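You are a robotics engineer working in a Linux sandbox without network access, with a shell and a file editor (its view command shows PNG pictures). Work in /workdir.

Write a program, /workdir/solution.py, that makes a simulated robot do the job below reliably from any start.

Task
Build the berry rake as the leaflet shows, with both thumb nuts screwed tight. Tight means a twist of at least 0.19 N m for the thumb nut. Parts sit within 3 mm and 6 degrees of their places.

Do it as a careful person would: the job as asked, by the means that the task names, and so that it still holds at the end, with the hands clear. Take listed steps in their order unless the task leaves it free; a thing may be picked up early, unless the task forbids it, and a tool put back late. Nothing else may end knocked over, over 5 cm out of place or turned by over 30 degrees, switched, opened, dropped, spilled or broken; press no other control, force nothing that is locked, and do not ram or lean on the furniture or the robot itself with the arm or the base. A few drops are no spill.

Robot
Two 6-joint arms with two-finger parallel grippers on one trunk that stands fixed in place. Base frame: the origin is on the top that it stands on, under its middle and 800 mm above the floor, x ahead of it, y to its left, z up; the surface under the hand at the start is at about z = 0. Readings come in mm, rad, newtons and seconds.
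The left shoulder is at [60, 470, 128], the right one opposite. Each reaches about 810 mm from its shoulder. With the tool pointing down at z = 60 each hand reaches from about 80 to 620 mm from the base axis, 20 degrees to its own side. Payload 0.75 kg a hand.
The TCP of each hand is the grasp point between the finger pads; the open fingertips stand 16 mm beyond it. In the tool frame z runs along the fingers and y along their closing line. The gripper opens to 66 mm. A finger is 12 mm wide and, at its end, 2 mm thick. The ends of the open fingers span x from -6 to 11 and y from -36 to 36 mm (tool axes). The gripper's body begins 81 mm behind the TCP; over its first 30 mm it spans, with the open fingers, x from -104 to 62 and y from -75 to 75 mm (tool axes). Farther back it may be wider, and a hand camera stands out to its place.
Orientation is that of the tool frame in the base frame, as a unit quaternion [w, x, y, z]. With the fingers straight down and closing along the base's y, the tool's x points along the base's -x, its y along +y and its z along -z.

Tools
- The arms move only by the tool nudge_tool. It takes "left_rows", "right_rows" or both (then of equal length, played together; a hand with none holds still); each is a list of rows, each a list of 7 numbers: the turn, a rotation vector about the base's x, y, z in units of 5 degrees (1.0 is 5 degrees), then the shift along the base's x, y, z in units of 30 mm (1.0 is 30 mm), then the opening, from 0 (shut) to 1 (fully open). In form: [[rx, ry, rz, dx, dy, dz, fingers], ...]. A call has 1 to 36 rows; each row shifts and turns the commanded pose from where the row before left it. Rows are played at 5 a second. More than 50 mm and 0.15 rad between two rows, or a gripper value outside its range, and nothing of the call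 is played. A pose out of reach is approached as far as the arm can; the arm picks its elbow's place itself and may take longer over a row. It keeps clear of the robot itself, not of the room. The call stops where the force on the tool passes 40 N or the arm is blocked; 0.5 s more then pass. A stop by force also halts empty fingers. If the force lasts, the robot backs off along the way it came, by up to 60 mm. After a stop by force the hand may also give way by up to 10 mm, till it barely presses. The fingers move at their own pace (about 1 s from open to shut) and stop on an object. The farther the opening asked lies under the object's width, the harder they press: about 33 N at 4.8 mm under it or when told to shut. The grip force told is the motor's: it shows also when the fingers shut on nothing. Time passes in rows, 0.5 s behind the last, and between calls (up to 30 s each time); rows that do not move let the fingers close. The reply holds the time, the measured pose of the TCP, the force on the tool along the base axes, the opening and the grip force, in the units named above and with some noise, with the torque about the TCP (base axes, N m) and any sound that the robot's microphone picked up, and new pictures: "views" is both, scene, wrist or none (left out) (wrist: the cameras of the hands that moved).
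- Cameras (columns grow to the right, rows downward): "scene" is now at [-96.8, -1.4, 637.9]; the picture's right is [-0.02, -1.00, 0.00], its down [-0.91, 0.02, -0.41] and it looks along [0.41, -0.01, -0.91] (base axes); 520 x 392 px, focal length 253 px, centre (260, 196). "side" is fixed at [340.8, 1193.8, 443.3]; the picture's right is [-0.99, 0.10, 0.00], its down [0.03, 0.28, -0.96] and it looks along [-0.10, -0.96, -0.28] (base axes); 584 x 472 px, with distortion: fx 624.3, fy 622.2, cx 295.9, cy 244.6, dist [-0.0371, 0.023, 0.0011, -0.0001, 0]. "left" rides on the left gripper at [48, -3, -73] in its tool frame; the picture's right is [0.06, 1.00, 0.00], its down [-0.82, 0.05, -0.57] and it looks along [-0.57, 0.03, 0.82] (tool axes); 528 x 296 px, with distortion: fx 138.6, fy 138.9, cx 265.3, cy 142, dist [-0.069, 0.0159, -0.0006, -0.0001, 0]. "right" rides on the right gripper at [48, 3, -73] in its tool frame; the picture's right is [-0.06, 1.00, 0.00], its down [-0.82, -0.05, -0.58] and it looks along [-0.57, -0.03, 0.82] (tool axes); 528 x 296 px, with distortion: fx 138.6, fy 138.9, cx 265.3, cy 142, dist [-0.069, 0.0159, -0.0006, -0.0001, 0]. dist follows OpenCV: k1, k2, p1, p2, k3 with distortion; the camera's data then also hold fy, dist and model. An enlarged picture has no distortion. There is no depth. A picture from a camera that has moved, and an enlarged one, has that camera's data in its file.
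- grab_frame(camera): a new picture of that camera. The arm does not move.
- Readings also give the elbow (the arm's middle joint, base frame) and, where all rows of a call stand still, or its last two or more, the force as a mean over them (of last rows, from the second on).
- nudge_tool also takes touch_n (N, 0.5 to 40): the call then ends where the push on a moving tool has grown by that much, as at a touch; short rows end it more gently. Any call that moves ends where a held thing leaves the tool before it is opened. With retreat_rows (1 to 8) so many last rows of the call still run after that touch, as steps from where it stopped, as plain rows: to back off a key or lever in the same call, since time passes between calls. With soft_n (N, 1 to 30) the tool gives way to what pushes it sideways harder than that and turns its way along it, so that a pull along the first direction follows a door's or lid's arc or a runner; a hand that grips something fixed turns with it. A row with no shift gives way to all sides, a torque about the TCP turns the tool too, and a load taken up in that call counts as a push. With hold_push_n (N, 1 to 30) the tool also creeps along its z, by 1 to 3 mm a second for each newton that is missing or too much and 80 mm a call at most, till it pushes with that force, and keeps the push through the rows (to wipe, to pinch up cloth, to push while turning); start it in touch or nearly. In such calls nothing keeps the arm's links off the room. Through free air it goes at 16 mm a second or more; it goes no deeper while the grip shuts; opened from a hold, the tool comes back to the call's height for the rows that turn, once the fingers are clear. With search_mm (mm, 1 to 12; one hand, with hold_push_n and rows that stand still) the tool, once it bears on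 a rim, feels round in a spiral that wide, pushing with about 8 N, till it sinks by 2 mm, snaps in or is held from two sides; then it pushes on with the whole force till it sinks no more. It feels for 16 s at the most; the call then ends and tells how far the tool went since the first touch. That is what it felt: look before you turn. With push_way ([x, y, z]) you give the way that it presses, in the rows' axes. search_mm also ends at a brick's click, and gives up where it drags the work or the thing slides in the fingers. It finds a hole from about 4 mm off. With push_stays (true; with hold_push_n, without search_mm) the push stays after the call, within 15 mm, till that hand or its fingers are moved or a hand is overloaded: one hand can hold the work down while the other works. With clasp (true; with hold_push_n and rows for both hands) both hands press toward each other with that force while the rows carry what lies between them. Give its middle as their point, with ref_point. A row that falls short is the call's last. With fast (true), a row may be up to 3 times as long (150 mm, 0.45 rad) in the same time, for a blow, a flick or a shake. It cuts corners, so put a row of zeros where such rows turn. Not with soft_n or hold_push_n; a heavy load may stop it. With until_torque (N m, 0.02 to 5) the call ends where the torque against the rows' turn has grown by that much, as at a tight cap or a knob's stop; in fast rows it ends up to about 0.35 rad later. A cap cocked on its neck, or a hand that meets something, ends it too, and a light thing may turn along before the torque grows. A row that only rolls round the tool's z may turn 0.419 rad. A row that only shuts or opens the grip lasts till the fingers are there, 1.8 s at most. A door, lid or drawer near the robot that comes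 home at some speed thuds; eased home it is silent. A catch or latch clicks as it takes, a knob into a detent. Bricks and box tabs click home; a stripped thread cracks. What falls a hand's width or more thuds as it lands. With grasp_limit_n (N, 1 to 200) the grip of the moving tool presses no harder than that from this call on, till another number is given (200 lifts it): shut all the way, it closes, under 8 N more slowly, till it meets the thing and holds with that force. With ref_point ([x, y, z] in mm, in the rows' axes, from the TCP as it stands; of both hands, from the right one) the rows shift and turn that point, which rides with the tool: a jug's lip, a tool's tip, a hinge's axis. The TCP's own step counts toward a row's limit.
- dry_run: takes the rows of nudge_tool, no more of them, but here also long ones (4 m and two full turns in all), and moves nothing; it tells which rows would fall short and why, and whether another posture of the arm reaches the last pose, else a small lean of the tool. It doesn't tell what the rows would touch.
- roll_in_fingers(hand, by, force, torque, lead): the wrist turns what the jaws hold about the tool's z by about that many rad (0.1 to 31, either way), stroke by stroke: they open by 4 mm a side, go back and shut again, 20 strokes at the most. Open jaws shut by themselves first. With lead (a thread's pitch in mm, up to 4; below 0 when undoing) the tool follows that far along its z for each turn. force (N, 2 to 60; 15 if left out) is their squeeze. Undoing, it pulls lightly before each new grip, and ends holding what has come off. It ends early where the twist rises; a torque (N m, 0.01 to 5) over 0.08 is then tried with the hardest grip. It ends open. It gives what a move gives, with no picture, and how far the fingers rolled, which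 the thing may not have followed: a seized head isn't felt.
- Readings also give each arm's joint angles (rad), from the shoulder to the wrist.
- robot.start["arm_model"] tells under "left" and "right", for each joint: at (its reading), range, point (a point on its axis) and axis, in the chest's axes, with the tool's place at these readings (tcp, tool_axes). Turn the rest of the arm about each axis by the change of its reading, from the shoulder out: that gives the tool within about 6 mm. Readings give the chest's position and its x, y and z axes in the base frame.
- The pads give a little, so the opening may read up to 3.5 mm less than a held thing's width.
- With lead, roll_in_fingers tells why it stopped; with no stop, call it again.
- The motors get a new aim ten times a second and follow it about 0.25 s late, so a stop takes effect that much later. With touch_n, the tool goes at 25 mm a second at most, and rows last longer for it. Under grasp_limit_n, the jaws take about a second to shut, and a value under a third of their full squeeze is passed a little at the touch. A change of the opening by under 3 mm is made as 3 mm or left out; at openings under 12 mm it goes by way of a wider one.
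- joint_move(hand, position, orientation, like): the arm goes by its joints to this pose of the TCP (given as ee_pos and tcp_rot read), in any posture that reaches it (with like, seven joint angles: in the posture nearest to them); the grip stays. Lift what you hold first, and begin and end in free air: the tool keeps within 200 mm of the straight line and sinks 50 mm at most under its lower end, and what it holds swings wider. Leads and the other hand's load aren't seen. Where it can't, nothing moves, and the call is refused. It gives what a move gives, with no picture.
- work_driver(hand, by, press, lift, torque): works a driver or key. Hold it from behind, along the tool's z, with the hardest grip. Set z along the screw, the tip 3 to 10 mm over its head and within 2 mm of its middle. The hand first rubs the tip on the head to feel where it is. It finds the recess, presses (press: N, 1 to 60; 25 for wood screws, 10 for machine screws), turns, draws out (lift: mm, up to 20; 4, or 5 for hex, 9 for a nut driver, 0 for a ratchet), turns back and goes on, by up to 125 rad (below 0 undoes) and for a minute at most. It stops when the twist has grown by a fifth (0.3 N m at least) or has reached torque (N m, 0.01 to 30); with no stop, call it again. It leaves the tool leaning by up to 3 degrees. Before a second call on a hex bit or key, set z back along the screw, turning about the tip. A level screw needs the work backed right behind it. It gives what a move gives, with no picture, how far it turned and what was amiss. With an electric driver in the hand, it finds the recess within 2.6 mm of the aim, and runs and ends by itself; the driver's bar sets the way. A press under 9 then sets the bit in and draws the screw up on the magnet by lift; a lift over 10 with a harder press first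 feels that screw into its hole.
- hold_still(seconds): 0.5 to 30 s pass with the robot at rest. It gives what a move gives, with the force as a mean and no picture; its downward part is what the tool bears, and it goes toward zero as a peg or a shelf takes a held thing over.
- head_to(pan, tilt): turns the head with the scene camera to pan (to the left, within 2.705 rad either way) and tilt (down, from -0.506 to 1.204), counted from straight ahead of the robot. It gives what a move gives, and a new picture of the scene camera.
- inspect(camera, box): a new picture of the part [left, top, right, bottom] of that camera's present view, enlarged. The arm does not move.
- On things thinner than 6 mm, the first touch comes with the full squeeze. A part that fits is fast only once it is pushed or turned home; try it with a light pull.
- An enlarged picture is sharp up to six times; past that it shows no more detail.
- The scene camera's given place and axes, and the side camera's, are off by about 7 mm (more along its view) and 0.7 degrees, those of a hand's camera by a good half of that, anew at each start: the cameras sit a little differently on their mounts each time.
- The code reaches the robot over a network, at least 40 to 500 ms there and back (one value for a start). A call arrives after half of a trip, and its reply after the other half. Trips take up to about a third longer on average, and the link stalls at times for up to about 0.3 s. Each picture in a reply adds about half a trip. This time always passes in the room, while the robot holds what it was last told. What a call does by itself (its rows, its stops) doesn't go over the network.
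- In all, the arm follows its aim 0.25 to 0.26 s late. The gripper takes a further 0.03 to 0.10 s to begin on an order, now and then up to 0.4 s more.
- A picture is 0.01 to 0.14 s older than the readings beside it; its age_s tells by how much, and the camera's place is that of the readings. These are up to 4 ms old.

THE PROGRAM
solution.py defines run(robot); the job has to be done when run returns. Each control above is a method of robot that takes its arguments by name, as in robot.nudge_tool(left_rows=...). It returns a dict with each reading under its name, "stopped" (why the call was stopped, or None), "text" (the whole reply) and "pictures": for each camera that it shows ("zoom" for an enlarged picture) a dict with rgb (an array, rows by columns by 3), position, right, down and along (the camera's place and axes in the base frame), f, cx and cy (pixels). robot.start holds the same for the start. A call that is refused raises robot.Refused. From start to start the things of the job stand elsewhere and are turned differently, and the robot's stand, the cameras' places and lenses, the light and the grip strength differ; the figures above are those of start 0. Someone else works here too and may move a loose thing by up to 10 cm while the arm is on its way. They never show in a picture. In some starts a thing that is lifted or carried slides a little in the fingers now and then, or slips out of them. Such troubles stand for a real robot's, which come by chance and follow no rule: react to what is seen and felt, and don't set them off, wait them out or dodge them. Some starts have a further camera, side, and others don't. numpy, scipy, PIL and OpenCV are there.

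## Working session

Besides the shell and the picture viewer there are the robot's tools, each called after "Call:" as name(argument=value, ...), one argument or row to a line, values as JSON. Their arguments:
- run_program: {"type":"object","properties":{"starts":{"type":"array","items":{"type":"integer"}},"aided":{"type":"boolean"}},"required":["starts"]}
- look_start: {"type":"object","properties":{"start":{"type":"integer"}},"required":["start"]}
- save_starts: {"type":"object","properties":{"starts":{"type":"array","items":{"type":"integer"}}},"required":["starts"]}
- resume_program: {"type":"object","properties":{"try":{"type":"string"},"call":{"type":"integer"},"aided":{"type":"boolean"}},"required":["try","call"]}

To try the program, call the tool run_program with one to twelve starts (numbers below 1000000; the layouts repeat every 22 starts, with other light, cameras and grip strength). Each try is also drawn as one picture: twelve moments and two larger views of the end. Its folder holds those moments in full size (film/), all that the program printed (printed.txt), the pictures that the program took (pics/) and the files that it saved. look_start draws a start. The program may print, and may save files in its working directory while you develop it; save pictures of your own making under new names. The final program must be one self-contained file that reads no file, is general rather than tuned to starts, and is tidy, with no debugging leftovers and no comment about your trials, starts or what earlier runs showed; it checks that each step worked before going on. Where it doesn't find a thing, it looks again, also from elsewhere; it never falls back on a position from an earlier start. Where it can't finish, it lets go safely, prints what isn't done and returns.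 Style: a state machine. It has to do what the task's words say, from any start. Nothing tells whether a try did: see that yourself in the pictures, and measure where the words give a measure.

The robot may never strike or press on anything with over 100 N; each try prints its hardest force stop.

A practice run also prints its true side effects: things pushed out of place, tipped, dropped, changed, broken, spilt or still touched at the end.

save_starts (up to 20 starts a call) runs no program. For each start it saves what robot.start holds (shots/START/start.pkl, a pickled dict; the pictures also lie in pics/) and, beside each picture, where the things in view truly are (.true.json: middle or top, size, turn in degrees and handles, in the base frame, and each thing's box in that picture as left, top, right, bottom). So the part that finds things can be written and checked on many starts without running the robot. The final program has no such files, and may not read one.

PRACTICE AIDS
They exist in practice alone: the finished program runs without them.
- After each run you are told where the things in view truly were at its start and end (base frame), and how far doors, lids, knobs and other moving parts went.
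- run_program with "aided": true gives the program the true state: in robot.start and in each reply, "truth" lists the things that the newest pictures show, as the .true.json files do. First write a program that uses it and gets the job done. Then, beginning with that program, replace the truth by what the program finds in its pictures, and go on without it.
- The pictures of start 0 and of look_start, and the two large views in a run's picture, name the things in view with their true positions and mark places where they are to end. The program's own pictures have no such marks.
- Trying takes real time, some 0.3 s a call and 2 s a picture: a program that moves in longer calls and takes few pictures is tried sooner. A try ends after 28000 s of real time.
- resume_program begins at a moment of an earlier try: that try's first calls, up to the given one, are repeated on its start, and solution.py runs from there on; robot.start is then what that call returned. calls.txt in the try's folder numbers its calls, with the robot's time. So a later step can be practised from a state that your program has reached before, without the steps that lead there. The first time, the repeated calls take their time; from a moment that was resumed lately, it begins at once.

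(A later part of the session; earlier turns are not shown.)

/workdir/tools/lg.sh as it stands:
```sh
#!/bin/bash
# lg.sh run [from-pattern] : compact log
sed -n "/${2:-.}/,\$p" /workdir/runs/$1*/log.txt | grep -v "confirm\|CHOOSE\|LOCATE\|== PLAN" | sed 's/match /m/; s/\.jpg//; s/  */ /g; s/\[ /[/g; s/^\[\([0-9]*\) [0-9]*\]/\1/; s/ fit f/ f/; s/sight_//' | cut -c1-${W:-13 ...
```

Call:
run_program(
  starts=[114,119,120,121,122,123,124,125,126,127,128,136],
)

```text
start 114: the program ran to its end; ended at 1568 s after 1129 calls; force stops 0; side effects: none; picture: runs/043_start114/film.png
truly, at the start (base frame, mm): steel comb middle [263.0, 95.0, 20.0], turned -90.0 degrees; red side middle [383.0, 185.0, 41.0], turned -90.0 degrees; red side middle [328.0, 185.0, 41.0], turned -90.0 degrees; blue gate middle [223.0, -205.0, 30.0], turned -90.0 degrees; top board middle [363.0, -227.0, 28.0], turned -90.0 degrees; rake handle middle [346.0, -355.0, 42.0], turned 0.0 degrees; thumb nut middle [160.0, 129.0, 8.0], turned 149.0 degrees; thumb nut middle [278.0, 242.0, 21.0], turned -70.0 degrees; rake body middle [330.0, -55.0, 62.0], turned -90.0 degrees; rake parts board middle [298.0, -55.0, 15.0], turned -90.0 degrees; berry rake leaflet middle [525.0, -155.0, 133.0], turned -90.0 degrees; pouch top middle [519.0, 343.0, 127.0]; mycorrhizae pouch middle [459.0, 378.0, 54.0], turned -121.0 degrees; worm castings sack middle [643.0, 229.0, 106.0], turned -125.0 degrees; potting scoop middle [231.0, 488.0, 21.0], turned -85.0 degrees; sack top middle [704.0, 205.0, 332.0]
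truly, at the end (base frame, mm): steel comb middle [260.0, -36.0, 30.0], turned -95.0 degrees; red side middle [312.0, 26.0, 51.0], turned -5.0 degrees; red side middle [300.0, -105.0, 51.0], turned -5.0 degrees; blue gate middle [318.0, -40.0, 60.0], turned -95.0 degrees; top board middle [338.0, -42.0, 84.0], turned -95.0 degrees; rake handle middle [353.0, -44.0, 118.0], turned -94.0 degrees; thumb nut middle [357.0, 6.0, 103.0], turned 158.0 degrees; thumb nut middle [349.0, -94.0, 102.0], turned 120.0 degrees; small spray bottle middle [270.0, -485.0, 112.0], turned 110.0 degrees; potting scoop middle [231.0, 488.0, 21.0], turned -85.0 degrees; ball of twine middle [335.0, 530.0, 35.0], turned -90.0 degrees; mycorrhizae pouch middle [459.0, 378.0, 54.0], turned -121.0 degrees; plant label middle [328.0, 635.0, 1.0], turned -90.0 degrees; pouch top middle [519.0, 343.0, 127.0]; measuring jug middle [475.0, 640.0, 73.0], turned 0.0 degrees
truly, parts that move: small spray bottle trigger turns from 0 (shut) to 20 (open) degrees: -0 at the start, -0 to -0 on the way, -0 at the end
[1129] the rake is built and both nuts are tight

start 119: the program ran to its end; ended at 1264 s after 918 calls; force stops 0; side effects: none; picture: runs/043_start119/film.png
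truly, at the start (base frame, mm): steel comb middle [263.0, -55.0, 20.0], turned -90.0 degrees; red side middle [383.0, 35.0, 41.0], turned -90.0 degrees; red side middle [328.0, 35.0, 41.0], turned -90.0 degrees; blue gate middle [223.0, -355.0, 30.0], turned -90.0 degrees; top board middle [363.0, -377.0, 28.0], turned -90.0 degrees; rake handle middle [346.0, -505.0, 42.0], turned 0.0 degrees; thumb nut middle [169.0, 51.0, 13.0], turned -109.0 degrees; thumb nut middle [233.0, 167.0, 8.0], turned -20.0 degrees; rake body middle [330.0, -205.0, 62.0], turned -90.0 degrees; berry rake leaflet middle [525.0, -305.0, 133.0], turned -90.0 degrees; rake parts board middle [298.0, -205.0, 15.0], turned -90.0 degrees; pouch top middle [519.0, 193.0, 127.0]; mycorrhizae pouch middle [459.0, 228.0, 54.0], turned -121.0 degrees; worm castings sack middle [643.0, 79.0, 106.0], turned -125.0 degrees; small spray bottle middle [270.0, -635.0, 112.0], turned 110.0 degrees; ball of twine middle [322.0, 367.0, 35.0], turned -90.0 degrees
truly, at the end (base frame, mm): steel comb middle [243.0, -186.0, 30.0], turned -96.0 degrees; red side middle [296.0, -126.0, 51.0], turned -6.0 degrees; red side middle [281.0, -256.0, 51.0], turned -7.0 degrees; blue gate middle [300.0, -190.0, 60.0], turned -97.0 degrees; top board middle [321.0, -195.0, 84.0], turned -96.0 degrees; rake handle middle [336.0, -196.0, 118.0], turned -96.0 degrees; thumb nut middle [341.0, -147.0, 103.0], turned -165.0 degrees; thumb nut middle [330.0, -246.0, 102.0], turned -173.0 degrees; small spray bottle middle [270.0, -635.0, 112.0], turned 110.0 degrees; potting scoop middle [213.0, 382.0, 21.0], turned -94.0 degrees; ball of twine middle [322.0, 367.0, 35.0], turned -90.0 degrees; plant label middle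 [328.0, 485.0, 1.0], turned -90.0 degrees; measuring jug middle [475.0, 490.0, 73.0], turned 0.0 degrees; rake body middle [321.0, -195.0, 62.0], turned -97.0 degrees; rake parts board middle [298.0, -205.0, 15.0], turned -90.0 degrees; berry rake leaflet middle [525.0, -305.0, 133.0], turned -90.0 degrees
[918] the rake is built and both nuts are tight

start 120: the program ran to its end; ended at 1367 s after 999 calls; force stops 0; side effects: none; picture: runs/043_start120/film.png
truly, at the start (base frame, mm): steel comb middle [230.0, -9.0, 20.0], turned 96.0 degrees; red side middle [383.0, -15.0, 41.0], turned -90.0 degrees; red side middle [328.0, -15.0, 41.0], turned -90.0 degrees; blue gate middle [223.0, -405.0, 30.0], turned -90.0 degrees; top board middle [363.0, -427.0, 28.0], turned -90.0 degrees; rake handle middle [346.0, -555.0, 42.0], turned 0.0 degrees; thumb nut middle [254.0, 142.0, 8.0], turned -137.0 degrees; thumb nut middle [290.0, 79.0, 21.0], turned -175.0 degrees; berry rake leaflet middle [525.0, -355.0, 133.0], turned -90.0 degrees; rake body middle [330.0, -255.0, 62.0], turned -90.0 degrees; pouch top middle [519.0, 143.0, 127.0]; rake parts board middle [298.0, -255.0, 15.0], turned -90.0 degrees; mycorrhizae pouch middle [459.0, 178.0, 54.0], turned -121.0 degrees; mulch bucket middle [805.0, -325.0, 185.0], turned -115.0 degrees; ball of twine middle [326.0, 342.0, 35.0], turned -94.0 degrees; small spray bottle middle [270.0, -685.0, 112.0], turned 110.0 degrees
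truly, at the end (base frame, mm): steel comb middle [256.0, -243.0, 30.0], turned -95.0 degrees; red side middle [308.0, -181.0, 51.0], turned -5.0 degrees; red side middle [297.0, -312.0, 51.0], turned -5.0 degrees; blue gate middle [314.0, -248.0, 60.0], turned -95.0 degrees; top board middle [335.0, -249.0, 84.0], turned -95.0 degrees; rake handle middle [349.0, -250.0, 118.0], turned -95.0 degrees; thumb nut middle [353.0, -201.0, 103.0], turned 108.0 degrees; thumb nut middle [345.0, -301.0, 102.0], turned 89.0 degrees; small spray bottle middle [270.0, -685.0, 112.0], turned 110.0 degrees; potting scoop middle [217.0, 327.0, 21.0], turned -83.0 degrees; ball of twine middle [326.0, 342.0, 35.0], turned -94.0 degrees; plant label middle [328.0, 435.0, 1.0], turned -90.0 degrees; measuring jug middle [475.0, 440.0, 73.0], turned 0.0 degrees; rake body middle [335.0, -249.0, 62.0], turned -95.0 degrees; rake parts board middle [298.0, -255.0, 15.0], turned -90.0 degrees; berry rake leaflet middle [525.0, -355.0, 133.0], turned -90.0 degrees
[999] the rake is built and both nuts are tight

start 121: the program ran to its end; ended at 1714 s after 1134 calls; force stops 0; side effects: none; picture: runs/043_start121/film.png
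truly, at the start (base frame, mm): steel comb middle [263.0, -105.0, 20.0], turned -90.0 degrees; red side middle [383.0, -15.0, 41.0], turned -90.0 degrees; red side middle [328.0, -15.0, 41.0], turned -90.0 degrees; blue gate middle [223.0, -405.0, 30.0], turned -90.0 degrees; top board middle [363.0, -427.0, 28.0], turned -90.0 degrees; rake handle middle [346.0, -555.0, 42.0], turned 0.0 degrees; thumb nut middle [231.0, -208.0, 21.0], turned 135.0 degrees; thumb nut middle [144.0, -70.0, 8.0], turned -13.0 degrees; measuring jug middle [475.0, 440.0, 73.0], turned 0.0 degrees; berry rake leaflet middle [525.0, -355.0, 133.0], turned -90.0 degrees; plant label middle [328.0, 435.0, 1.0], turned -90.0 degrees; ball of twine middle [322.0, 341.0, 35.0], turned -95.0 degrees; rake body middle [330.0, -255.0, 62.0], turned -90.0 degrees; potting scoop middle [228.0, 422.0, 21.0], turned -90.0 degrees; dry leaf middle [426.0, 639.0, 2.0], turned -48.0 degrees; rake parts board middle [298.0, -255.0, 15.0], turned -90.0 degrees
truly, at the end (base frame, mm): steel comb middle [262.0, -231.0, 30.0], turned -96.0 degrees; red side middle [315.0, -171.0, 51.0], turned -6.0 degrees; red side middle [301.0, -301.0, 51.0], turned -6.0 degrees; blue gate middle [319.0, -237.0, 60.0], turned -96.0 degrees; top board middle [340.0, -239.0, 84.0], turned -95.0 degrees; rake handle middle [355.0, -240.0, 118.0], turned -95.0 degrees; thumb nut middle [350.0, -291.0, 102.0], turned 47.0 degrees; thumb nut middle [360.0, -191.0, 103.0], turned 72.0 degrees; potting scoop middle [228.0, 422.0, 21.0], turned -90.0 degrees; small spray bottle middle [270.0, -685.0, 112.0], turned 110.0 degrees; ball of twine middle [322.0, 341.0, 35.0], turned -95.0 degrees; plant label middle [328.0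, 435.0, 1.0], turned -90.0 degrees; measuring jug middle [475.0, 440.0, 73.0], turned 0.0 degrees; rake parts board middle [298.0, -255.0, 15.0], turned -90.0 degrees; grow bag rim middle [129.0, 836.0, 193.0]; rake body middle [340.0, -239.0, 62.0], turned -96.0 degrees
[1134] the rake is built and both nuts are tight

start 122: the program ran to its end; ended at 1617 s after 1124 calls; force stops 0; side effects: none; picture: runs/043_start122/film.png
truly, at the start (base frame, mm): steel comb middle [139.0, -89.0, 14.0], turned -7.0 degrees; red side middle [383.0, -15.0, 41.0], turned -90.0 degrees; red side middle [328.0, -15.0, 41.0], turned -90.0 degrees; blue gate middle [223.0, -405.0, 30.0], turned -90.0 degrees; top board middle [363.0, -427.0, 28.0], turned -90.0 degrees; rake handle middle [346.0, -555.0, 42.0], turned 0.0 degrees; thumb nut middle [316.0, 110.0, 8.0], turned 120.0 degrees; thumb nut middle [282.0, 5.0, 21.0], turned 144.0 degrees; measuring jug middle [475.0, 440.0, 73.0], turned 0.0 degrees; berry rake leaflet middle [525.0, -355.0, 133.0], turned -90.0 degrees; rake body middle [330.0, -255.0, 62.0], turned -90.0 degrees; plant label middle [328.0, 435.0, 1.0], turned -90.0 degrees; ball of twine middle [320.0, 302.0, 35.0], turned -90.0 degrees; rake parts board middle [298.0, -255.0, 15.0], turned -90.0 degrees; potting scoop middle [204.0, 309.0, 21.0], turned -78.0 degrees; small spray bottle trigger middle [280.0, -714.0, 180.0], turned to -0.0 degrees (shut 0.0, open 20.0)
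truly, at the end (base frame, mm): steel comb middle [257.0, -239.0, 30.0], turned -95.0 degrees; red side middle [309.0, -178.0, 51.0], turned -5.0 degrees; red side middle [298.0, -309.0, 51.0], turned -5.0 degrees; blue gate middle [314.0, -244.0, 60.0], turned -95.0 degrees; top board middle [335.0, -246.0, 84.0], turned -94.0 degrees; rake handle middle [350.0, -247.0, 118.0], turned -95.0 degrees; thumb nut middle [354.0, -198.0, 103.0], turned 49.0 degrees; thumb nut middle [346.0, -297.0, 102.0], turned -40.0 degrees; small spray bottle middle [270.0, -685.0, 112.0], turned 110.0 degrees; potting scoop middle [204.0, 309.0, 21.0], turned -78.0 degrees; ball of twine middle [320.0, 302.0, 35.0], turned -90.0 degrees; plant label middle [328.0, 435.0, 1.0], turned -90.0 degrees; measuring jug middle [475.0, 440.0, 73.0], turned 0.0 degrees; rake parts board middle [298.0, -255.0, 15.0], turned -90.0 degrees; rake body middle [336.0, -246.0, 62.0], turned -95.0 degrees; grow bag rim middle [129.0, 836.0, 193.0]
truly, parts that move: small spray bottle trigger turns from 0 (shut) to 20 (open) degrees: -0 at the start, -0 to -0 on the way, -0 at the end
[1124] the rake is built and both nuts are tight

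start 123: the program ran to its end; ended at 1320 s after 1014 calls; force stops 0; side effects: none; picture: runs/043_start123/film.png
truly, at the start (base frame, mm): steel comb middle [237.0, -47.0, 20.0], turned -78.0 degrees; red side middle [383.0, 35.0, 41.0], turned -90.0 degrees; red side middle [328.0, 35.0, 41.0], turned -90.0 degrees; blue gate middle [223.0, -355.0, 30.0], turned -90.0 degrees; top board middle [363.0, -377.0, 28.0], turned -90.0 degrees; rake handle middle [346.0, -505.0, 42.0], turned 0.0 degrees; thumb nut middle [126.0, 56.0, 8.0], turned 107.0 degrees; thumb nut middle [274.0, 166.0, 8.0], turned -85.0 degrees; measuring jug middle [475.0, 490.0, 73.0], turned 0.0 degrees; ball of twine middle [335.0, 392.0, 35.0], turned -93.0 degrees; rake body middle [330.0, -205.0, 62.0], turned -90.0 degrees; plant label middle [328.0, 485.0, 1.0], turned -90.0 degrees; rake parts board middle [298.0, -205.0, 15.0], turned -90.0 degrees; berry rake leaflet middle [525.0, -305.0, 133.0], turned -90.0 degrees; potting scoop middle [231.0, 465.0, 21.0], turned -89.0 degrees; measuring spoon middle [510.0, 356.0, 4.0], turned -25.0 degrees
truly, at the end (base frame, mm): steel comb middle [257.0, -195.0, 30.0], turned -94.0 degrees; red side middle [307.0, -134.0, 51.0], turned -4.0 degrees; red side middle [298.0, -264.0, 51.0], turned -4.0 degrees; blue gate middle [314.0, -199.0, 60.0], turned -94.0 degrees; top board middle [335.0, -201.0, 84.0], turned -93.0 degrees; rake handle middle [350.0, -201.0, 118.0], turned 87.0 degrees; thumb nut middle [346.0, -252.0, 102.0], turned -143.0 degrees; thumb nut middle [353.0, -152.0, 103.0], turned 141.0 degrees; small spray bottle middle [270.0, -635.0, 112.0], turned 110.0 degrees; potting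 scoop middle [231.0, 465.0, 21.0], turned -89.0 degrees; ball of twine middle [335.0, 392.0, 35.0], turned -93.0 degrees; plant label middle [328.0, 485.0, 1.0], turned -90.0 degrees; measuring jug middle [475.0, 490.0, 73.0], turned 0.0 degrees; rake body middle [335.0, -201.0, 62.0], turned -94.0 degrees; rake parts board middle [298.0, -205.0, 15.0], turned -90.0 degrees; berry rake leaflet middle [525.0, -305.0, 133.0], turned -90.0 degrees
truly, parts that move: small spray bottle trigger turns from 0 (shut) to 20 (open) degrees: -0 at the start, -0 to -0 on the way, -0 at the end; cardboard mailer front wall turns from 90 (shut) to 0 (open) degrees: 0 at the start, 0 to 0 on the way, 0 at the end
[1014] the rake is built and both nuts are tight

start 124: the program ran to its end; ended at 1382 s after 1100 calls; force stops 0; side effects: none; picture: runs/043_start124/film.png
truly, at the start (base frame, mm): steel comb middle [263.0, 95.0, 20.0], turned -90.0 degrees; red side middle [383.0, 185.0, 41.0], turned -90.0 degrees; red side middle [328.0, 185.0, 41.0], turned -90.0 degrees; blue gate middle [223.0, -205.0, 30.0], turned -90.0 degrees; top board middle [363.0, -227.0, 28.0], turned -90.0 degrees; rake handle middle [346.0, -355.0, 42.0], turned 0.0 degrees; thumb nut middle [289.0, 331.0, 8.0], turned 83.0 degrees; thumb nut middle [283.0, 208.0, 21.0], turned -34.0 degrees; rake body middle [330.0, -55.0, 62.0], turned -90.0 degrees; rake parts board middle [298.0, -55.0, 15.0], turned -90.0 degrees; berry rake leaflet middle [525.0, -155.0, 133.0], turned -90.0 degrees; pouch top middle [519.0, 343.0, 127.0]; mycorrhizae pouch middle [459.0, 378.0, 54.0], turned -121.0 degrees; worm castings sack middle [643.0, 229.0, 106.0], turned -125.0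 degrees; sack top middle [704.0, 205.0, 332.0]; ball of twine middle [315.0, 535.0, 35.0], turned -82.0 degrees
truly, at the end (base frame, mm): steel comb middle [246.0, -43.0, 30.0], turned -94.0 degrees; red side middle [296.0, 20.0, 51.0], turned -4.0 degrees; red side middle [288.0, -110.0, 51.0], turned -4.0 degrees; blue gate middle [302.0, -47.0, 60.0], turned -94.0 degrees; top board middle [325.0, -47.0, 84.0], turned -93.0 degrees; rake handle middle [339.0, -48.0, 118.0], turned -93.0 degrees; thumb nut middle [342.0, 2.0, 103.0], turned 175.0 degrees; thumb nut middle [336.0, -98.0, 102.0], turned -49.0 degrees; small spray bottle trigger middle [280.0, -514.0, 180.0], turned to -0.0 degrees (shut 0.0, open 20.0); small spray bottle middle [270.0, -485.0, 112.0], turned 110.0 degrees; ball of twine middle [315.0, 535.0, 35.0], turned -82.0 degrees; potting scoop middle [210.0, 648.0, 21.0], turned -95.0 degrees; mycorrhizae pouch middle [459.0, 378.0, 54.0], turned -121.0 degrees; plant label middle [328.0, 635.0, 1.0], turned -90.0 degrees; pouch top middle [519.0, 343.0, 127.0]; measuring jug middle [475.0, 640.0, 73.0], turned 0.0 degrees
truly, parts that move: small spray bottle trigger turns from 0 (shut) to 20 (open) degrees: -0 at the start, -0 to -0 on the way, -0 at the end
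[1100] the rake is built and both nuts are tight

start 125: the program ran to its end; ended at 1699 s after 1194 calls; force stops 0; side effects: none; picture: runs/043_start125/film.png
truly, at the start (base frame, mm): steel comb middle [180.0, 136.0, 20.0], turned -97.0 degrees; red side middle [383.0, 185.0, 41.0], turned -90.0 degrees; red side middle [328.0, 185.0, 41.0], turned -90.0 degrees; blue gate middle [223.0, -205.0, 30.0], turned -90.0 degrees; top board middle [363.0, -227.0, 28.0], turned -90.0 degrees; rake handle middle [346.0, -355.0, 42.0], turned 0.0 degrees; thumb nut middle [263.0, 188.0, 21.0], turned 102.0 degrees; thumb nut middle [296.0, 335.0, 8.0], turned 147.0 degrees; rake body middle [330.0, -55.0, 62.0], turned -90.0 degrees; rake parts board middle [298.0, -55.0, 15.0], turned -90.0 degrees; berry rake leaflet middle [525.0, -155.0, 133.0], turned -90.0 degrees; pouch top middle [519.0, 343.0, 127.0]; mycorrhizae pouch middle [459.0, 378.0, 54.0], turned -121.0 degrees; worm castings sack middle [643.0, 229.0, 106.0], turned -125.0 degrees; small spray bottle middle [270.0, -485.0, 112.0], turned 110.0 degrees; ball of twine middle [314.0, 517.0, 35.0], turned -81.0 degrees
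truly, at the end (base frame, mm): steel comb middle [250.0, -39.0, 30.0], turned -94.0 degrees; red side middle [301.0, 24.0, 51.0], turned -4.0 degrees; red side middle [291.0, -107.0, 51.0], turned -4.0 degrees; blue gate middle [307.0, -42.0, 60.0], turned -94.0 degrees; top board middle [328.0, -44.0, 84.0], turned -94.0 degrees; rake handle middle [343.0, -45.0, 118.0], turned 86.0 degrees; thumb nut middle [339.0, -95.0, 102.0], turned -110.0 degrees; thumb nut middle [346.0, 5.0, 103.0], turned 175.0 degrees; small spray bottle trigger middle [280.0, -514.0, 180.0], turned to -0.0 degrees (shut 0.0, open 20.0); small spray bottle middle [270.0, -485.0, 112.0], turned 110.0 degrees; ball of twine middle [314.0, 517.0, 35.0], turned -81.0 degrees; potting scoop middle [209.0, 620.0, 21.0], turned -88.0 degrees; mycorrhizae pouch middle [459.0, 378.0, 54.0], turned -121.0 degrees; plant label middle [324.0, 628.0, 1.0], turned -93.0 degrees; pouch top middle [519.0, 343.0, 127.0]; measuring jug middle [475.0, 640.0, 73.0], turned 0.0 degrees
truly, parts that move: small spray bottle trigger turns from 0 (shut) to 20 (open) degrees: -0 at the start, -0 to -0 on the way, -0 at the end
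[1194] the rake is built and both nuts are tight

start 126: the program ran to its end; ended at 1180 s after 906 calls; force stops 0; side effects: none; picture: runs/043_start126/film.png
truly, at the start (base frame, mm): steel comb middle [263.0, -105.0, 20.0], turned -90.0 degrees; red side middle [383.0, -15.0, 41.0], turned -90.0 degrees; red side middle [328.0, -15.0, 41.0], turned -90.0 degrees; blue gate middle [223.0, -405.0, 30.0], turned -90.0 degrees; top board middle [363.0, -427.0, 28.0], turned -90.0 degrees; rake handle middle [346.0, -555.0, 42.0], turned 0.0 degrees; thumb nut middle [175.0, -82.0, 10.0], turned -19.0 degrees; thumb nut middle [271.0, -16.0, 21.0], turned 47.0 degrees; measuring jug middle [475.0, 440.0, 73.0], turned 0.0 degrees; ball of twine middle [316.0, 347.0, 35.0], turned -96.0 degrees; small spray bottle trigger middle [280.0, -714.0, 180.0], turned to -0.0 degrees (shut 0.0, open 20.0); plant label middle [328.0, 435.0, 1.0], turned -90.0 degrees; berry rake leaflet middle [525.0, -355.0, 133.0], turned -90.0 degrees; potting scoop middle [220.0, 346.0, 21.0], turned -91.0 degrees; small spray bottle middle [270.0, -685.0, 112.0], turned 110.0 degrees; rake body middle [330.0, -255.0, 62.0], turned -90.0 degrees
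truly, at the end (base frame, mm): steel comb middle [255.0, -244.0, 30.0], turned -93.0 degrees; red side middle [306.0, -181.0, 51.0], turned -3.0 degrees; red side middle [298.0, -311.0, 51.0], turned -3.0 degrees; blue gate middle [313.0, -247.0, 60.0], turned -93.0 degrees; top board middle [334.0, -249.0, 84.0], turned -93.0 degrees; rake handle middle [349.0, -248.0, 118.0], turned -93.0 degrees; thumb nut middle [352.0, -199.0, 103.0], turned -127.0 degrees; thumb nut middle [346.0, -299.0, 102.0], turned 98.0 degrees; small spray bottle middle [270.0, -685.0, 112.0], turned 110.0 degrees; potting scoop middle [220.0, 346.0, 21.0], turned -91.0 degrees; ball of twine middle [316.0, 347.0, 35.0], turned -96.0 degrees; plant label middle [328.0, 435.0, 1.0], turned -90.0 degrees; measuring jug middle [475.0, 440.0, 73.0], turned 0.0 degrees; rake parts board middle [298.0, -255.0, 15.0], turned -90.0 degrees; rake body middle [334.0, -248.0, 62.0], turned -93.0 degrees; grow bag rim middle [129.0, 836.0, 193.0]
truly, parts that move: small spray bottle trigger turns from 0 (shut) to 20 (open) degrees: -0 at the start, -0 to -0 on the way, -0 at the end
[906] the rake is built and both nuts are tight

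start 127: the program ran to its end; ended at 1356 s after 969 calls; force stops 0; side effects: none; picture: runs/043_start127/film.png
truly, at the start (base frame, mm): steel comb middle [143.0, 119.0, 18.0], turned 155.0 degrees; red side middle [383.0, 85.0, 41.0], turned -90.0 degrees; red side middle [328.0, 85.0, 41.0], turned -90.0 degrees; blue gate middle [223.0, -305.0, 30.0], turned -90.0 degrees; top board middle [363.0, -327.0, 28.0], turned -90.0 degrees; rake handle middle [346.0, -455.0, 42.0], turned 0.0 degrees; thumb nut middle [252.0, -21.0, 21.0], turned 108.0 degrees; thumb nut middle [246.0, 241.0, 8.0], turned -180.0 degrees; rake body middle [331.0, -155.0, 62.0], turned -90.0 degrees; berry rake leaflet middle [525.0, -255.0, 133.0], turned -90.0 degrees; rake parts board middle [298.0, -155.0, 15.0], turned -90.0 degrees; pouch top middle [519.0, 243.0, 127.0]; mycorrhizae pouch middle [459.0, 278.0, 54.0], turned -121.0 degrees; worm castings sack middle [643.0, 129.0, 106.0], turned -125.0 degrees; small spray bottle middle [270.0, -585.0, 112.0], turned 110.0 degrees; sack top middle [704.0, 105.0, 332.0]
truly, at the end (base frame, mm): steel comb middle [255.0, -132.0, 30.0], turned -99.0 degrees; red side middle [311.0, -75.0, 51.0], turned -9.0 degrees; red side middle [290.0, -203.0, 51.0], turned -9.0 degrees; blue gate middle [312.0, -139.0, 60.0], turned -99.0 degrees; top board middle [332.0, -144.0, 84.0], turned -98.0 degrees; rake handle middle [347.0, -146.0, 118.0], turned -99.0 degrees; thumb nut middle [339.0, -196.0, 102.0], turned -67.0 degrees; thumb nut middle [355.0, -97.0, 103.0], turned -74.0 degrees; small spray bottle trigger middle [280.0, -614.0, 180.0], turned to -0.0 degrees (shut 0.0, open 20.0); small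 spray bottle middle [270.0, -585.0, 112.0], turned 110.0 degrees; potting scoop middle [225.0, 405.0, 21.0], turned -91.0 degrees; ball of twine middle [324.0, 426.0, 35.0], turned -90.0 degrees; plant label middle [328.0, 535.0, 1.0], turned -90.0 degrees; measuring jug middle [475.0, 540.0, 73.0], turned 0.0 degrees; mycorrhizae pouch middle [459.0, 278.0, 54.0], turned -121.0 degrees; pouch top middle [519.0, 243.0, 127.0]
truly, parts that move: small spray bottle trigger turns from 0 (shut) to 20 (open) degrees: -0 at the start, -0 to -0 on the way, -0 at the end
[969] the rake is built and both nuts are tight

start 128: the program ran to its end; ended at 1425 s after 967 calls; force stops 0; side effects: none; picture: runs/043_start128/film.png
truly, at the start (base frame, mm): steel comb middle [263.0, -5.0, 20.0], turned -90.0 degrees; red side middle [383.0, 85.0, 41.0], turned -90.0 degrees; red side middle [328.0, 85.0, 41.0], turned -90.0 degrees; blue gate middle [223.0, -305.0, 30.0], turned -90.0 degrees; top board middle [363.0, -327.0, 28.0], turned -90.0 degrees; rake handle middle [346.0, -455.0, 42.0], turned 0.0 degrees; thumb nut middle [282.0, 169.0, 21.0], turned 74.0 degrees; thumb nut middle [243.0, 117.0, 21.0], turned -107.0 degrees; rake body middle [330.0, -155.0, 62.0], turned -90.0 degrees; rake parts board middle [298.0, -155.0, 15.0], turned -90.0 degrees; berry rake leaflet middle [525.0, -255.0, 133.0], turned -90.0 degrees; pouch top middle [519.0, 243.0, 127.0]; mycorrhizae pouch middle [459.0, 278.0, 54.0], turned -121.0 degrees; worm castings sack middle [643.0, 129.0, 106.0], turned -125.0 degrees; sack top middle [704.0, 105.0, 332.0]; small spray bottle middle [270.0, -585.0, 112.0], turned 110.0 degrees
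truly, at the end (base frame, mm): steel comb middle [247.0, -142.0, 30.0], turned -93.0 degrees; red side middle [297.0, -79.0, 51.0], turned -3.0 degrees; red side middle [289.0, -210.0, 51.0], turned -4.0 degrees; blue gate middle [304.0, -146.0, 60.0], turned -93.0 degrees; top board middle [325.0, -147.0, 84.0], turned -93.0 degrees; rake handle middle [340.0, -147.0, 118.0], turned -93.0 degrees; thumb nut middle [337.0, -197.0, 102.0], turned -83.0 degrees; thumb nut middle [343.0, -98.0, 103.0], turned 166.0 degrees; small spray bottle middle [270.0, -585.0, 112.0], turned 110.0 degrees; ball of twine middle [327.0, 435.0, 35.0], turned -88.0 degrees; potting scoop middle [216.0, 515.0, 21.0], turned -87.0 degrees; plant label middle [328.0, 535.0, 1.0], turned -90.0 degrees; measuring jug middle [475.0, 540.0, 73.0], turned 0.0 degrees; mycorrhizae pouch middle [459.0, 278.0, 54.0], turned -121.0 degrees; pouch top middle [519.0, 243.0, 127.0]; berry rake leaflet middle [525.0, -255.0, 133.0], turned -90.0 degrees
[967] the rake is built and both nuts are tight

start 136: the program ran to its end; ended at 1782 s after 1173 calls; force stops 0; side effects: none; picture: runs/043_start136/film.png
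truly, at the start (base frame, mm): steel comb middle [263.0, 95.0, 20.0], turned -90.0 degrees; red side middle [383.0, 185.0, 41.0], turned -90.0 degrees; red side middle [328.0, 185.0, 41.0], turned -90.0 degrees; blue gate middle [223.0, -205.0, 30.0], turned -90.0 degrees; top board middle [363.0, -227.0, 28.0], turned -90.0 degrees; rake handle middle [346.0, -355.0, 42.0], turned 0.0 degrees; thumb nut middle [160.0, 129.0, 8.0], turned 149.0 degrees; thumb nut middle [278.0, 242.0, 21.0], turned -70.0 degrees; pouch top middle [519.0, 343.0, 127.0]; mycorrhizae pouch middle [459.0, 378.0, 54.0], turned -121.0 degrees; rake body middle [330.0, -55.0, 62.0], turned -90.0 degrees; rake parts board middle [298.0, -55.0, 15.0], turned -90.0 degrees; worm castings sack middle [643.0, 229.0, 106.0], turned -125.0 degrees; berry rake leaflet middle [525.0, -155.0, 133.0], turned -90.0 degrees; sack top middle [704.0, 205.0, 332.0]; ball of twine middle [335.0, 530.0, 35.0], turned -90.0 degrees
truly, at the end (base frame, mm): steel comb middle [248.0, -45.0, 30.0], turned -96.0 degrees; red side middle [301.0, 16.0, 51.0], turned -6.0 degrees; red side middle [287.0, -114.0, 51.0], turned -6.0 degrees; blue gate middle [305.0, -51.0, 60.0], turned -96.0 degrees; top board middle [326.0, -53.0, 84.0], turned -96.0 degrees; rake handle middle [341.0, -54.0, 118.0], turned -96.0 degrees; thumb nut middle [346.0, -5.0, 103.0], turned -128.0 degrees; thumb nut middle [335.0, -104.0, 102.0], turned 38.0 degrees; small spray bottle trigger middle [280.0, -514.0, 180.0], turned to -0.0 degrees (shut 0.0, open 20.0); small spray bottle middle [270.0, -485.0, 112.0], turned 110.0 degrees; potting scoop middle [231.0, 488.0, 21.0], turned -85.0 degrees; ball of twine middle [335.0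, 530.0, 35.0], turned -90.0 degrees; mycorrhizae pouch middle [459.0, 378.0, 54.0], turned -121.0 degrees; plant label middle [328.0, 635.0, 1.0], turned -90.0 degrees; pouch top middle [519.0, 343.0, 127.0]; measuring jug middle [475.0, 640.0, 73.0], turned 0.0 degrees
truly, parts that move: small spray bottle trigger turns from 0 (shut) to 20 (open) degrees: -0 at the start, -0 to -0 on the way, -0 at the end
[1173] the rake is built and both nuts are tight
```

```bash
cd /workdir && cat tools/sm.sh; for s in 114 119 120 121 122 123 124 125 126 127 128 136; do echo "--- $s"; W=150 tools/lg.sh 043_start$s | grep "PRINT\|PICK handle" | grep -v "sits\|is tight\|is built"; done; sed -n 95,118p src/30_kinds.py; grep -n "^HANDLE" -A6 src/25_parts.py | head -30
```

```text
#!/bin/bash
# sm.sh run : one summary per start
for d in /workdir/runs/$1*; do echo "## $(basename $d) $(tail -1 $d/calls.txt | cut -d' ' -f1-3) $(grep -o 'force [1-9][0-9]' $d/log.txt | head -1)"
grep "== PICK\|PRINT\|== FINISH" $d/log.txt | sed 's/^\[\([0-9]*\) [0-9]*\] /\1 /; s/== PICK \(.*\) \(right\|left\) cost \([0-9.]*\) lean \([0-9]*\).*/\1:\2\/\3\/\4/; s/^[0-9]* PRINT the .* sits \(.*\) mm and \(.*\) degrees.*/(\1,\2)/; s/PRINT the \(.*\) nut is \(tight\|down\), \(.*\) mm.*/\2\3/; s/PRINT /!!/; s/:right/:R/; s/:left/:L/; s/\/0.0\/0$//; s/first //; s/second //' | tr '\n' ' '; echo; done
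--- 114
136 PRINT slid near side [-0. 2. -0. -2. 0. 3.]
364 == PICK handle right cost 0.0 lean 0 yaw 90 ->[349.43 -59.64 88.78] tilt 0
426 PRINT pick: the first nut is not where it was
--- 119
298 == PICK handle right cost 0.0 lean 0 yaw 90 ->[340.32 -203.65 88.89] tilt 0
630 PRINT set_down: no clear way
--- 120
193 PRINT slid far side [0. -1. -0. -5. 0. 9.]
308 == PICK handle right cost 0.0 lean 0 yaw 90 ->[341.52 -262.9 88.81] tilt 0
--- 121
30 PRINT OOR row 16 (row 16: the arm is stretched; short by 3.0 mm and 0.07 rad)
326 == PICK handle right cost 0.0 lean 0 yaw 91 ->[342.23 -253.98 88.87] tilt 0
--- 122
247 PRINT fit: the right arm was stopped: stopped in row 4 (right hand): the held thing left the tool; the commanded pose is now the measured one
277 PRINT slid gate [2. -7. 1. -3. -1. 8.]
298 PRINT pick: the fingers shut to 0.0 mm on the gate
326 PRINT pick: the fingers did not get round the gate
429 == PICK handle right cost 0.0 lean 0 yaw 90 ->[346.24 -254.29 88.87] tilt 0
--- 123
124 PRINT slid near side [0. -1. -0. -3. 0. 6.]
305 == PICK handle right cost 0.0 lean 0 yaw 90 ->[346.49 -205.54 88.89] tilt 0
314 PRINT pick: the right arm was stopped: stopped in row 7 (right hand): the held thing left the tool; the commanded pose is now the measured one
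322 == PICK handle right cost 14.7 lean 85 yaw 90 ->None tilt 65
362 == PICK handle right cost 0.0 lean 0 yaw 1 ->[346.97 -206.51 89. ] tilt 1
--- 124
358 == PICK handle right cost 0.0 lean 0 yaw 90 ->[339.99 -51.82 88.78] tilt 0
--- 125
323 PRINT pick: the right arm was stopped: stopped in row 9 (right hand): the held thing left the tool; the commanded pose is now the measured one
386 == PICK handle right cost 0.0 lean 0 yaw 91 ->[340.41 -55.4 88.74] tilt 0
404 PRINT fit: the right arm was stopped: stopped in row 5 (right hand): the held thing left the tool; the commanded pose is now the measured one
413 == PICK handle right cost 12.0 lean 97 yaw 92 ->None tilt 66
839 PRINT slid second nut [-0. 6. -0. 0. -0. 7.]
--- 126
30 PRINT OOR row 17 (row 17: the arm is stretched; short by 3.0 mm and 0.07 rad)
180 PRINT slid far side [-0. 2. 0. 1. -0. 3.]
261 PRINT slid top [-0. 0. -0. 0. 0. 4.]
292 == PICK handle right cost 0.0 lean 0 yaw 90 ->[346.12 -253.04 88.86] tilt 0
--- 127
320 == PICK handle right cost 0.0 lean 0 yaw 90 ->[341.36 -157.81 89. ] tilt 0
--- 128
299 == PICK handle right cost 0.0 lean 0 yaw 90 ->[328.84 -153.61 88.88] tilt 0
--- 136
85 PRINT fit: the right arm was stopped: stopped in row 6 (right hand): the held thing left the tool; the commanded pose is now the measured one
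160 PRINT pick: the left arm was stopped: stopped in row 7 (left hand): the held thing left the tool; the commanded pose is now the measured one
423 == PICK handle right cost 0.0 lean 0 yaw 90 ->[343.54 -63.98 88.87] tilt 0
    twin: Twin = None

    @property
    def material(self):
        return self.colours[0]


KINDS = {
    'comb': Kind(COMB, ('steel',), comb_pinches(), [(0, 35, 0), (0, -35, 0)], 18, 0.6,
                 [(0, 0), (0, 90)], rescues=comb_rescues(), twin=COMB_TWIN),
    'side': Kind(SIDE, ('red',), side_pinches(), SIDE_TONGUE, SLOT_DEPTH, 0.4,
                 [(0, 0), (90, 0), (-90, 0)], rescues=side_rescues()),
    'gate': Kind(GATE, ('blue',), gate_pinches(), [(0, 65, 0), (0, -65, 0)], 8, 0.9,
                 [(0, 0), (0, 55), (0, 84), (0, 108)], (0, 180), rescues=gate_rescues(), twin=GATE_TWIN),
    'top': Kind(TOP, ('wood',), top_pinches(), [(15, 50, 0), (15, -50, 0)], 32, 0.5,
                [(0, 0)], peek=60, twin=TOP_TWIN),
    'handle': Kind(HANDLE, ('blue', 'red'), pinches(0, 42, 22, (0, 180), LEANS), [(0, 50, 0), (0, -50, 0)], 22, 0.6,
                   [(0, 0), (0, 55), (138, 0)], (0, 180), peek=32, rescues=handle_rescues()),
    'nut': Kind(NUT, ('brass',), nut_pinches(), [(0, 0, 0)], 16, 0.5,
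                [(0, 0), (0, 35), (0, 90), (0, 180)], tuple(range(0, 360, NUT_FACET)), proud=THREAD_LENGTH, spin=10.0),
}


class Part:
84:HANDLE_HOME = pose(48, -300, 13, rz=90)
85-
86-# Where the leaflet puts the parts, in the body's frame.
87-COMB_SEAT = pose(-43.5, 0, 10)
88-SIDE_SEATS = {'right': pose(-32.5, -65.5, 10), 'left': pose(-32.5, 65.5, 10)}
89-GATE_SEAT = pose(-21.5, 0, 59.75)
90-TOP_SEAT = pose(-0.5, 0, 66)
91:HANDLE_SEAT = pose(14.5, 0, 76)
92-NUT_SEATS = {'right': pose(14.5, -50, 82), 'left': pose(14.5, 50, 82)}
93-SIDE_TONGUE = [(-10, 0, 0), (70, 0, 0)]
94-SLOT_DEPTH = 10.0
95-THREAD_LENGTH, THREAD_PITCH = 5.0, 1.0
96-NUT_FACET = 30
97-TIGHT = 0.19
```

```bash
cd /workdir && W=170 tools/lg.sh 043_start119 '^\[61[0-9]' | sed -n 1,45p; ls runs/043_start119/state_6*
```

```text
610 relax ease push [1.7 -0.1 -1. ] moved [0. 0. 0.] F [4. 4. 3.]
614 f141_rake m0.56 n 608 [-0.14 0.43 0.36 0.39 0.26 0.15]
614 body [328. -198. 13.] yaw -0.3 tilt 0.1
614 f142_part m0.75 n 148 [0.21 0.18 -1.24 0.01 -0.3 0.25]
614 off first nut [0.22 0.19 -1.24 0.01 -0.31 0.24] []
614 PRINT the right nut is tight, 0.2 mm over its place
617 == PICK second nut left cost 14.8 lean 45 yaw 157 ->[234.5 -46.62 13. ] tilt 90
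620 f144_part m0.78 n 141 [-4.38 1.5 0.21 -0.31 1.52 -0.92]
623 f145_part m0.81 n 158 [0.72 -0.28 0.11 0.6 0.13 -0.09]
628 grip 0.0 -> 24.3 force 33
630 f146_held m0.80 n 133 [0.04 -0.13 0.09 0.36 -0.01 -0.02]
630 == SET_DOWN 
630 PRINT set_down: no clear way
630 == RECOVER 
634 f147_near m0.56 n 571 [-0.24 0.02 0.05 0.35 -0.67 -0.33]
634 body [328.3 -198.7 13. ] yaw -0.2 tilt 0.0
635 f148_held m0.84 n 133 [0.02 0.04 0.01 0.12 0. -0.26]
635 == SET_DOWN 
637 f149_held m0.81 n 132 [-0.06 0.12 -0.04 0.3 0.03 -1.22]
639 sink 3.0>3.1 [-0.1 -0.7] F [0. -1. 1.]
640 sink 3.0>2.4 [-0.1 -0.1] F [0. -2. 2.]
641 sink 3.0>1.4 [0.1 -0.2] F [-1. 1. 4.]
642 sink 1.7>-0.0 [0.1 -0.4] F [0. 11. 4.]
643 sink 1.7>-0.0 [0. -0.3] F [-0. 5. 6.]
644 relax ease push [-1.5 0.8 -5.2] moved [-0. -0.1 -0. ] F [-0. -0. -0.]
645 grip 33.3 -> 33.3 force 0
649 == PICK second nut right cost 4.7 lean 0 yaw 120 ->[343.02 -148.77 95. ] tilt 1
651 f151_part m0.74 n 127 [0.63 0.29 -0.31 -0.43 -0.65 0.38]
653 f152_part m0.73 n 149 [-0.03 -0.09 -0.12 0.1 -0.13 -0.02]
658 grip 0.0 -> 24.3 force 33
660 f153_held m0.73 n 143 [-0.3 -0.24 0.05 0.2 -0.44 -0.63]
660 == FIT 
664 f154_held m0.72 n 242 [-0.06 -0.06 -0.02 -0.01 -0.03 0.01]
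665 f155_rake m0.63 n 817 [-0.29 0.3 0.14 -0.47 0.86 0.24]
665 body [327.7 -198.1 13. ] yaw -0.2 tilt 0.0
669 f156_held m0.78 n 242 [-0.05 0. 0.03 0. 0.02 -0.03]
670 f157_rake m0.64 n 567 [-0.16 0.22 0.25 0.27 0.67 0.21]
670 body [327.7 -197.8 13. ] yaw -0.2 tilt 0.0
672 settle True 2 [[0.2, -0.1, -0.7]]
673 sink 3.0>2.2 [-0.1 -0.4] F [1. 2. 3.]
674 sink 3.0>2.1 [0.2 -0.1] F [1. 1. 2.]
675 sink 3.0>3.8 [0. -0.] F [0. 1. 2.]
676 sink 3.0>3.5 [-0.2 -0.3] F [1. 1. 2.]
677 sink 2.5>0.0 [-0.2 -0.3] F [1. 2. 6.]
678 sink 2.5>0.1 [-0. -0.2] F [1. 2. 12.]
runs/043_start119/state_60.pkl
runs/043_start119/state_614.pkl
runs/043_start119/state_617.pkl
runs/043_start119/state_63.pkl
runs/043_start119/state_630.pkl
runs/043_start119/state_635.pkl
runs/043_start119/state_646.pkl
runs/043_start119/state_649.pkl
runs/043_start119/state_660.pkl
runs/043_start119/state_682.pkl
runs/043_start119/state_684.pkl
```

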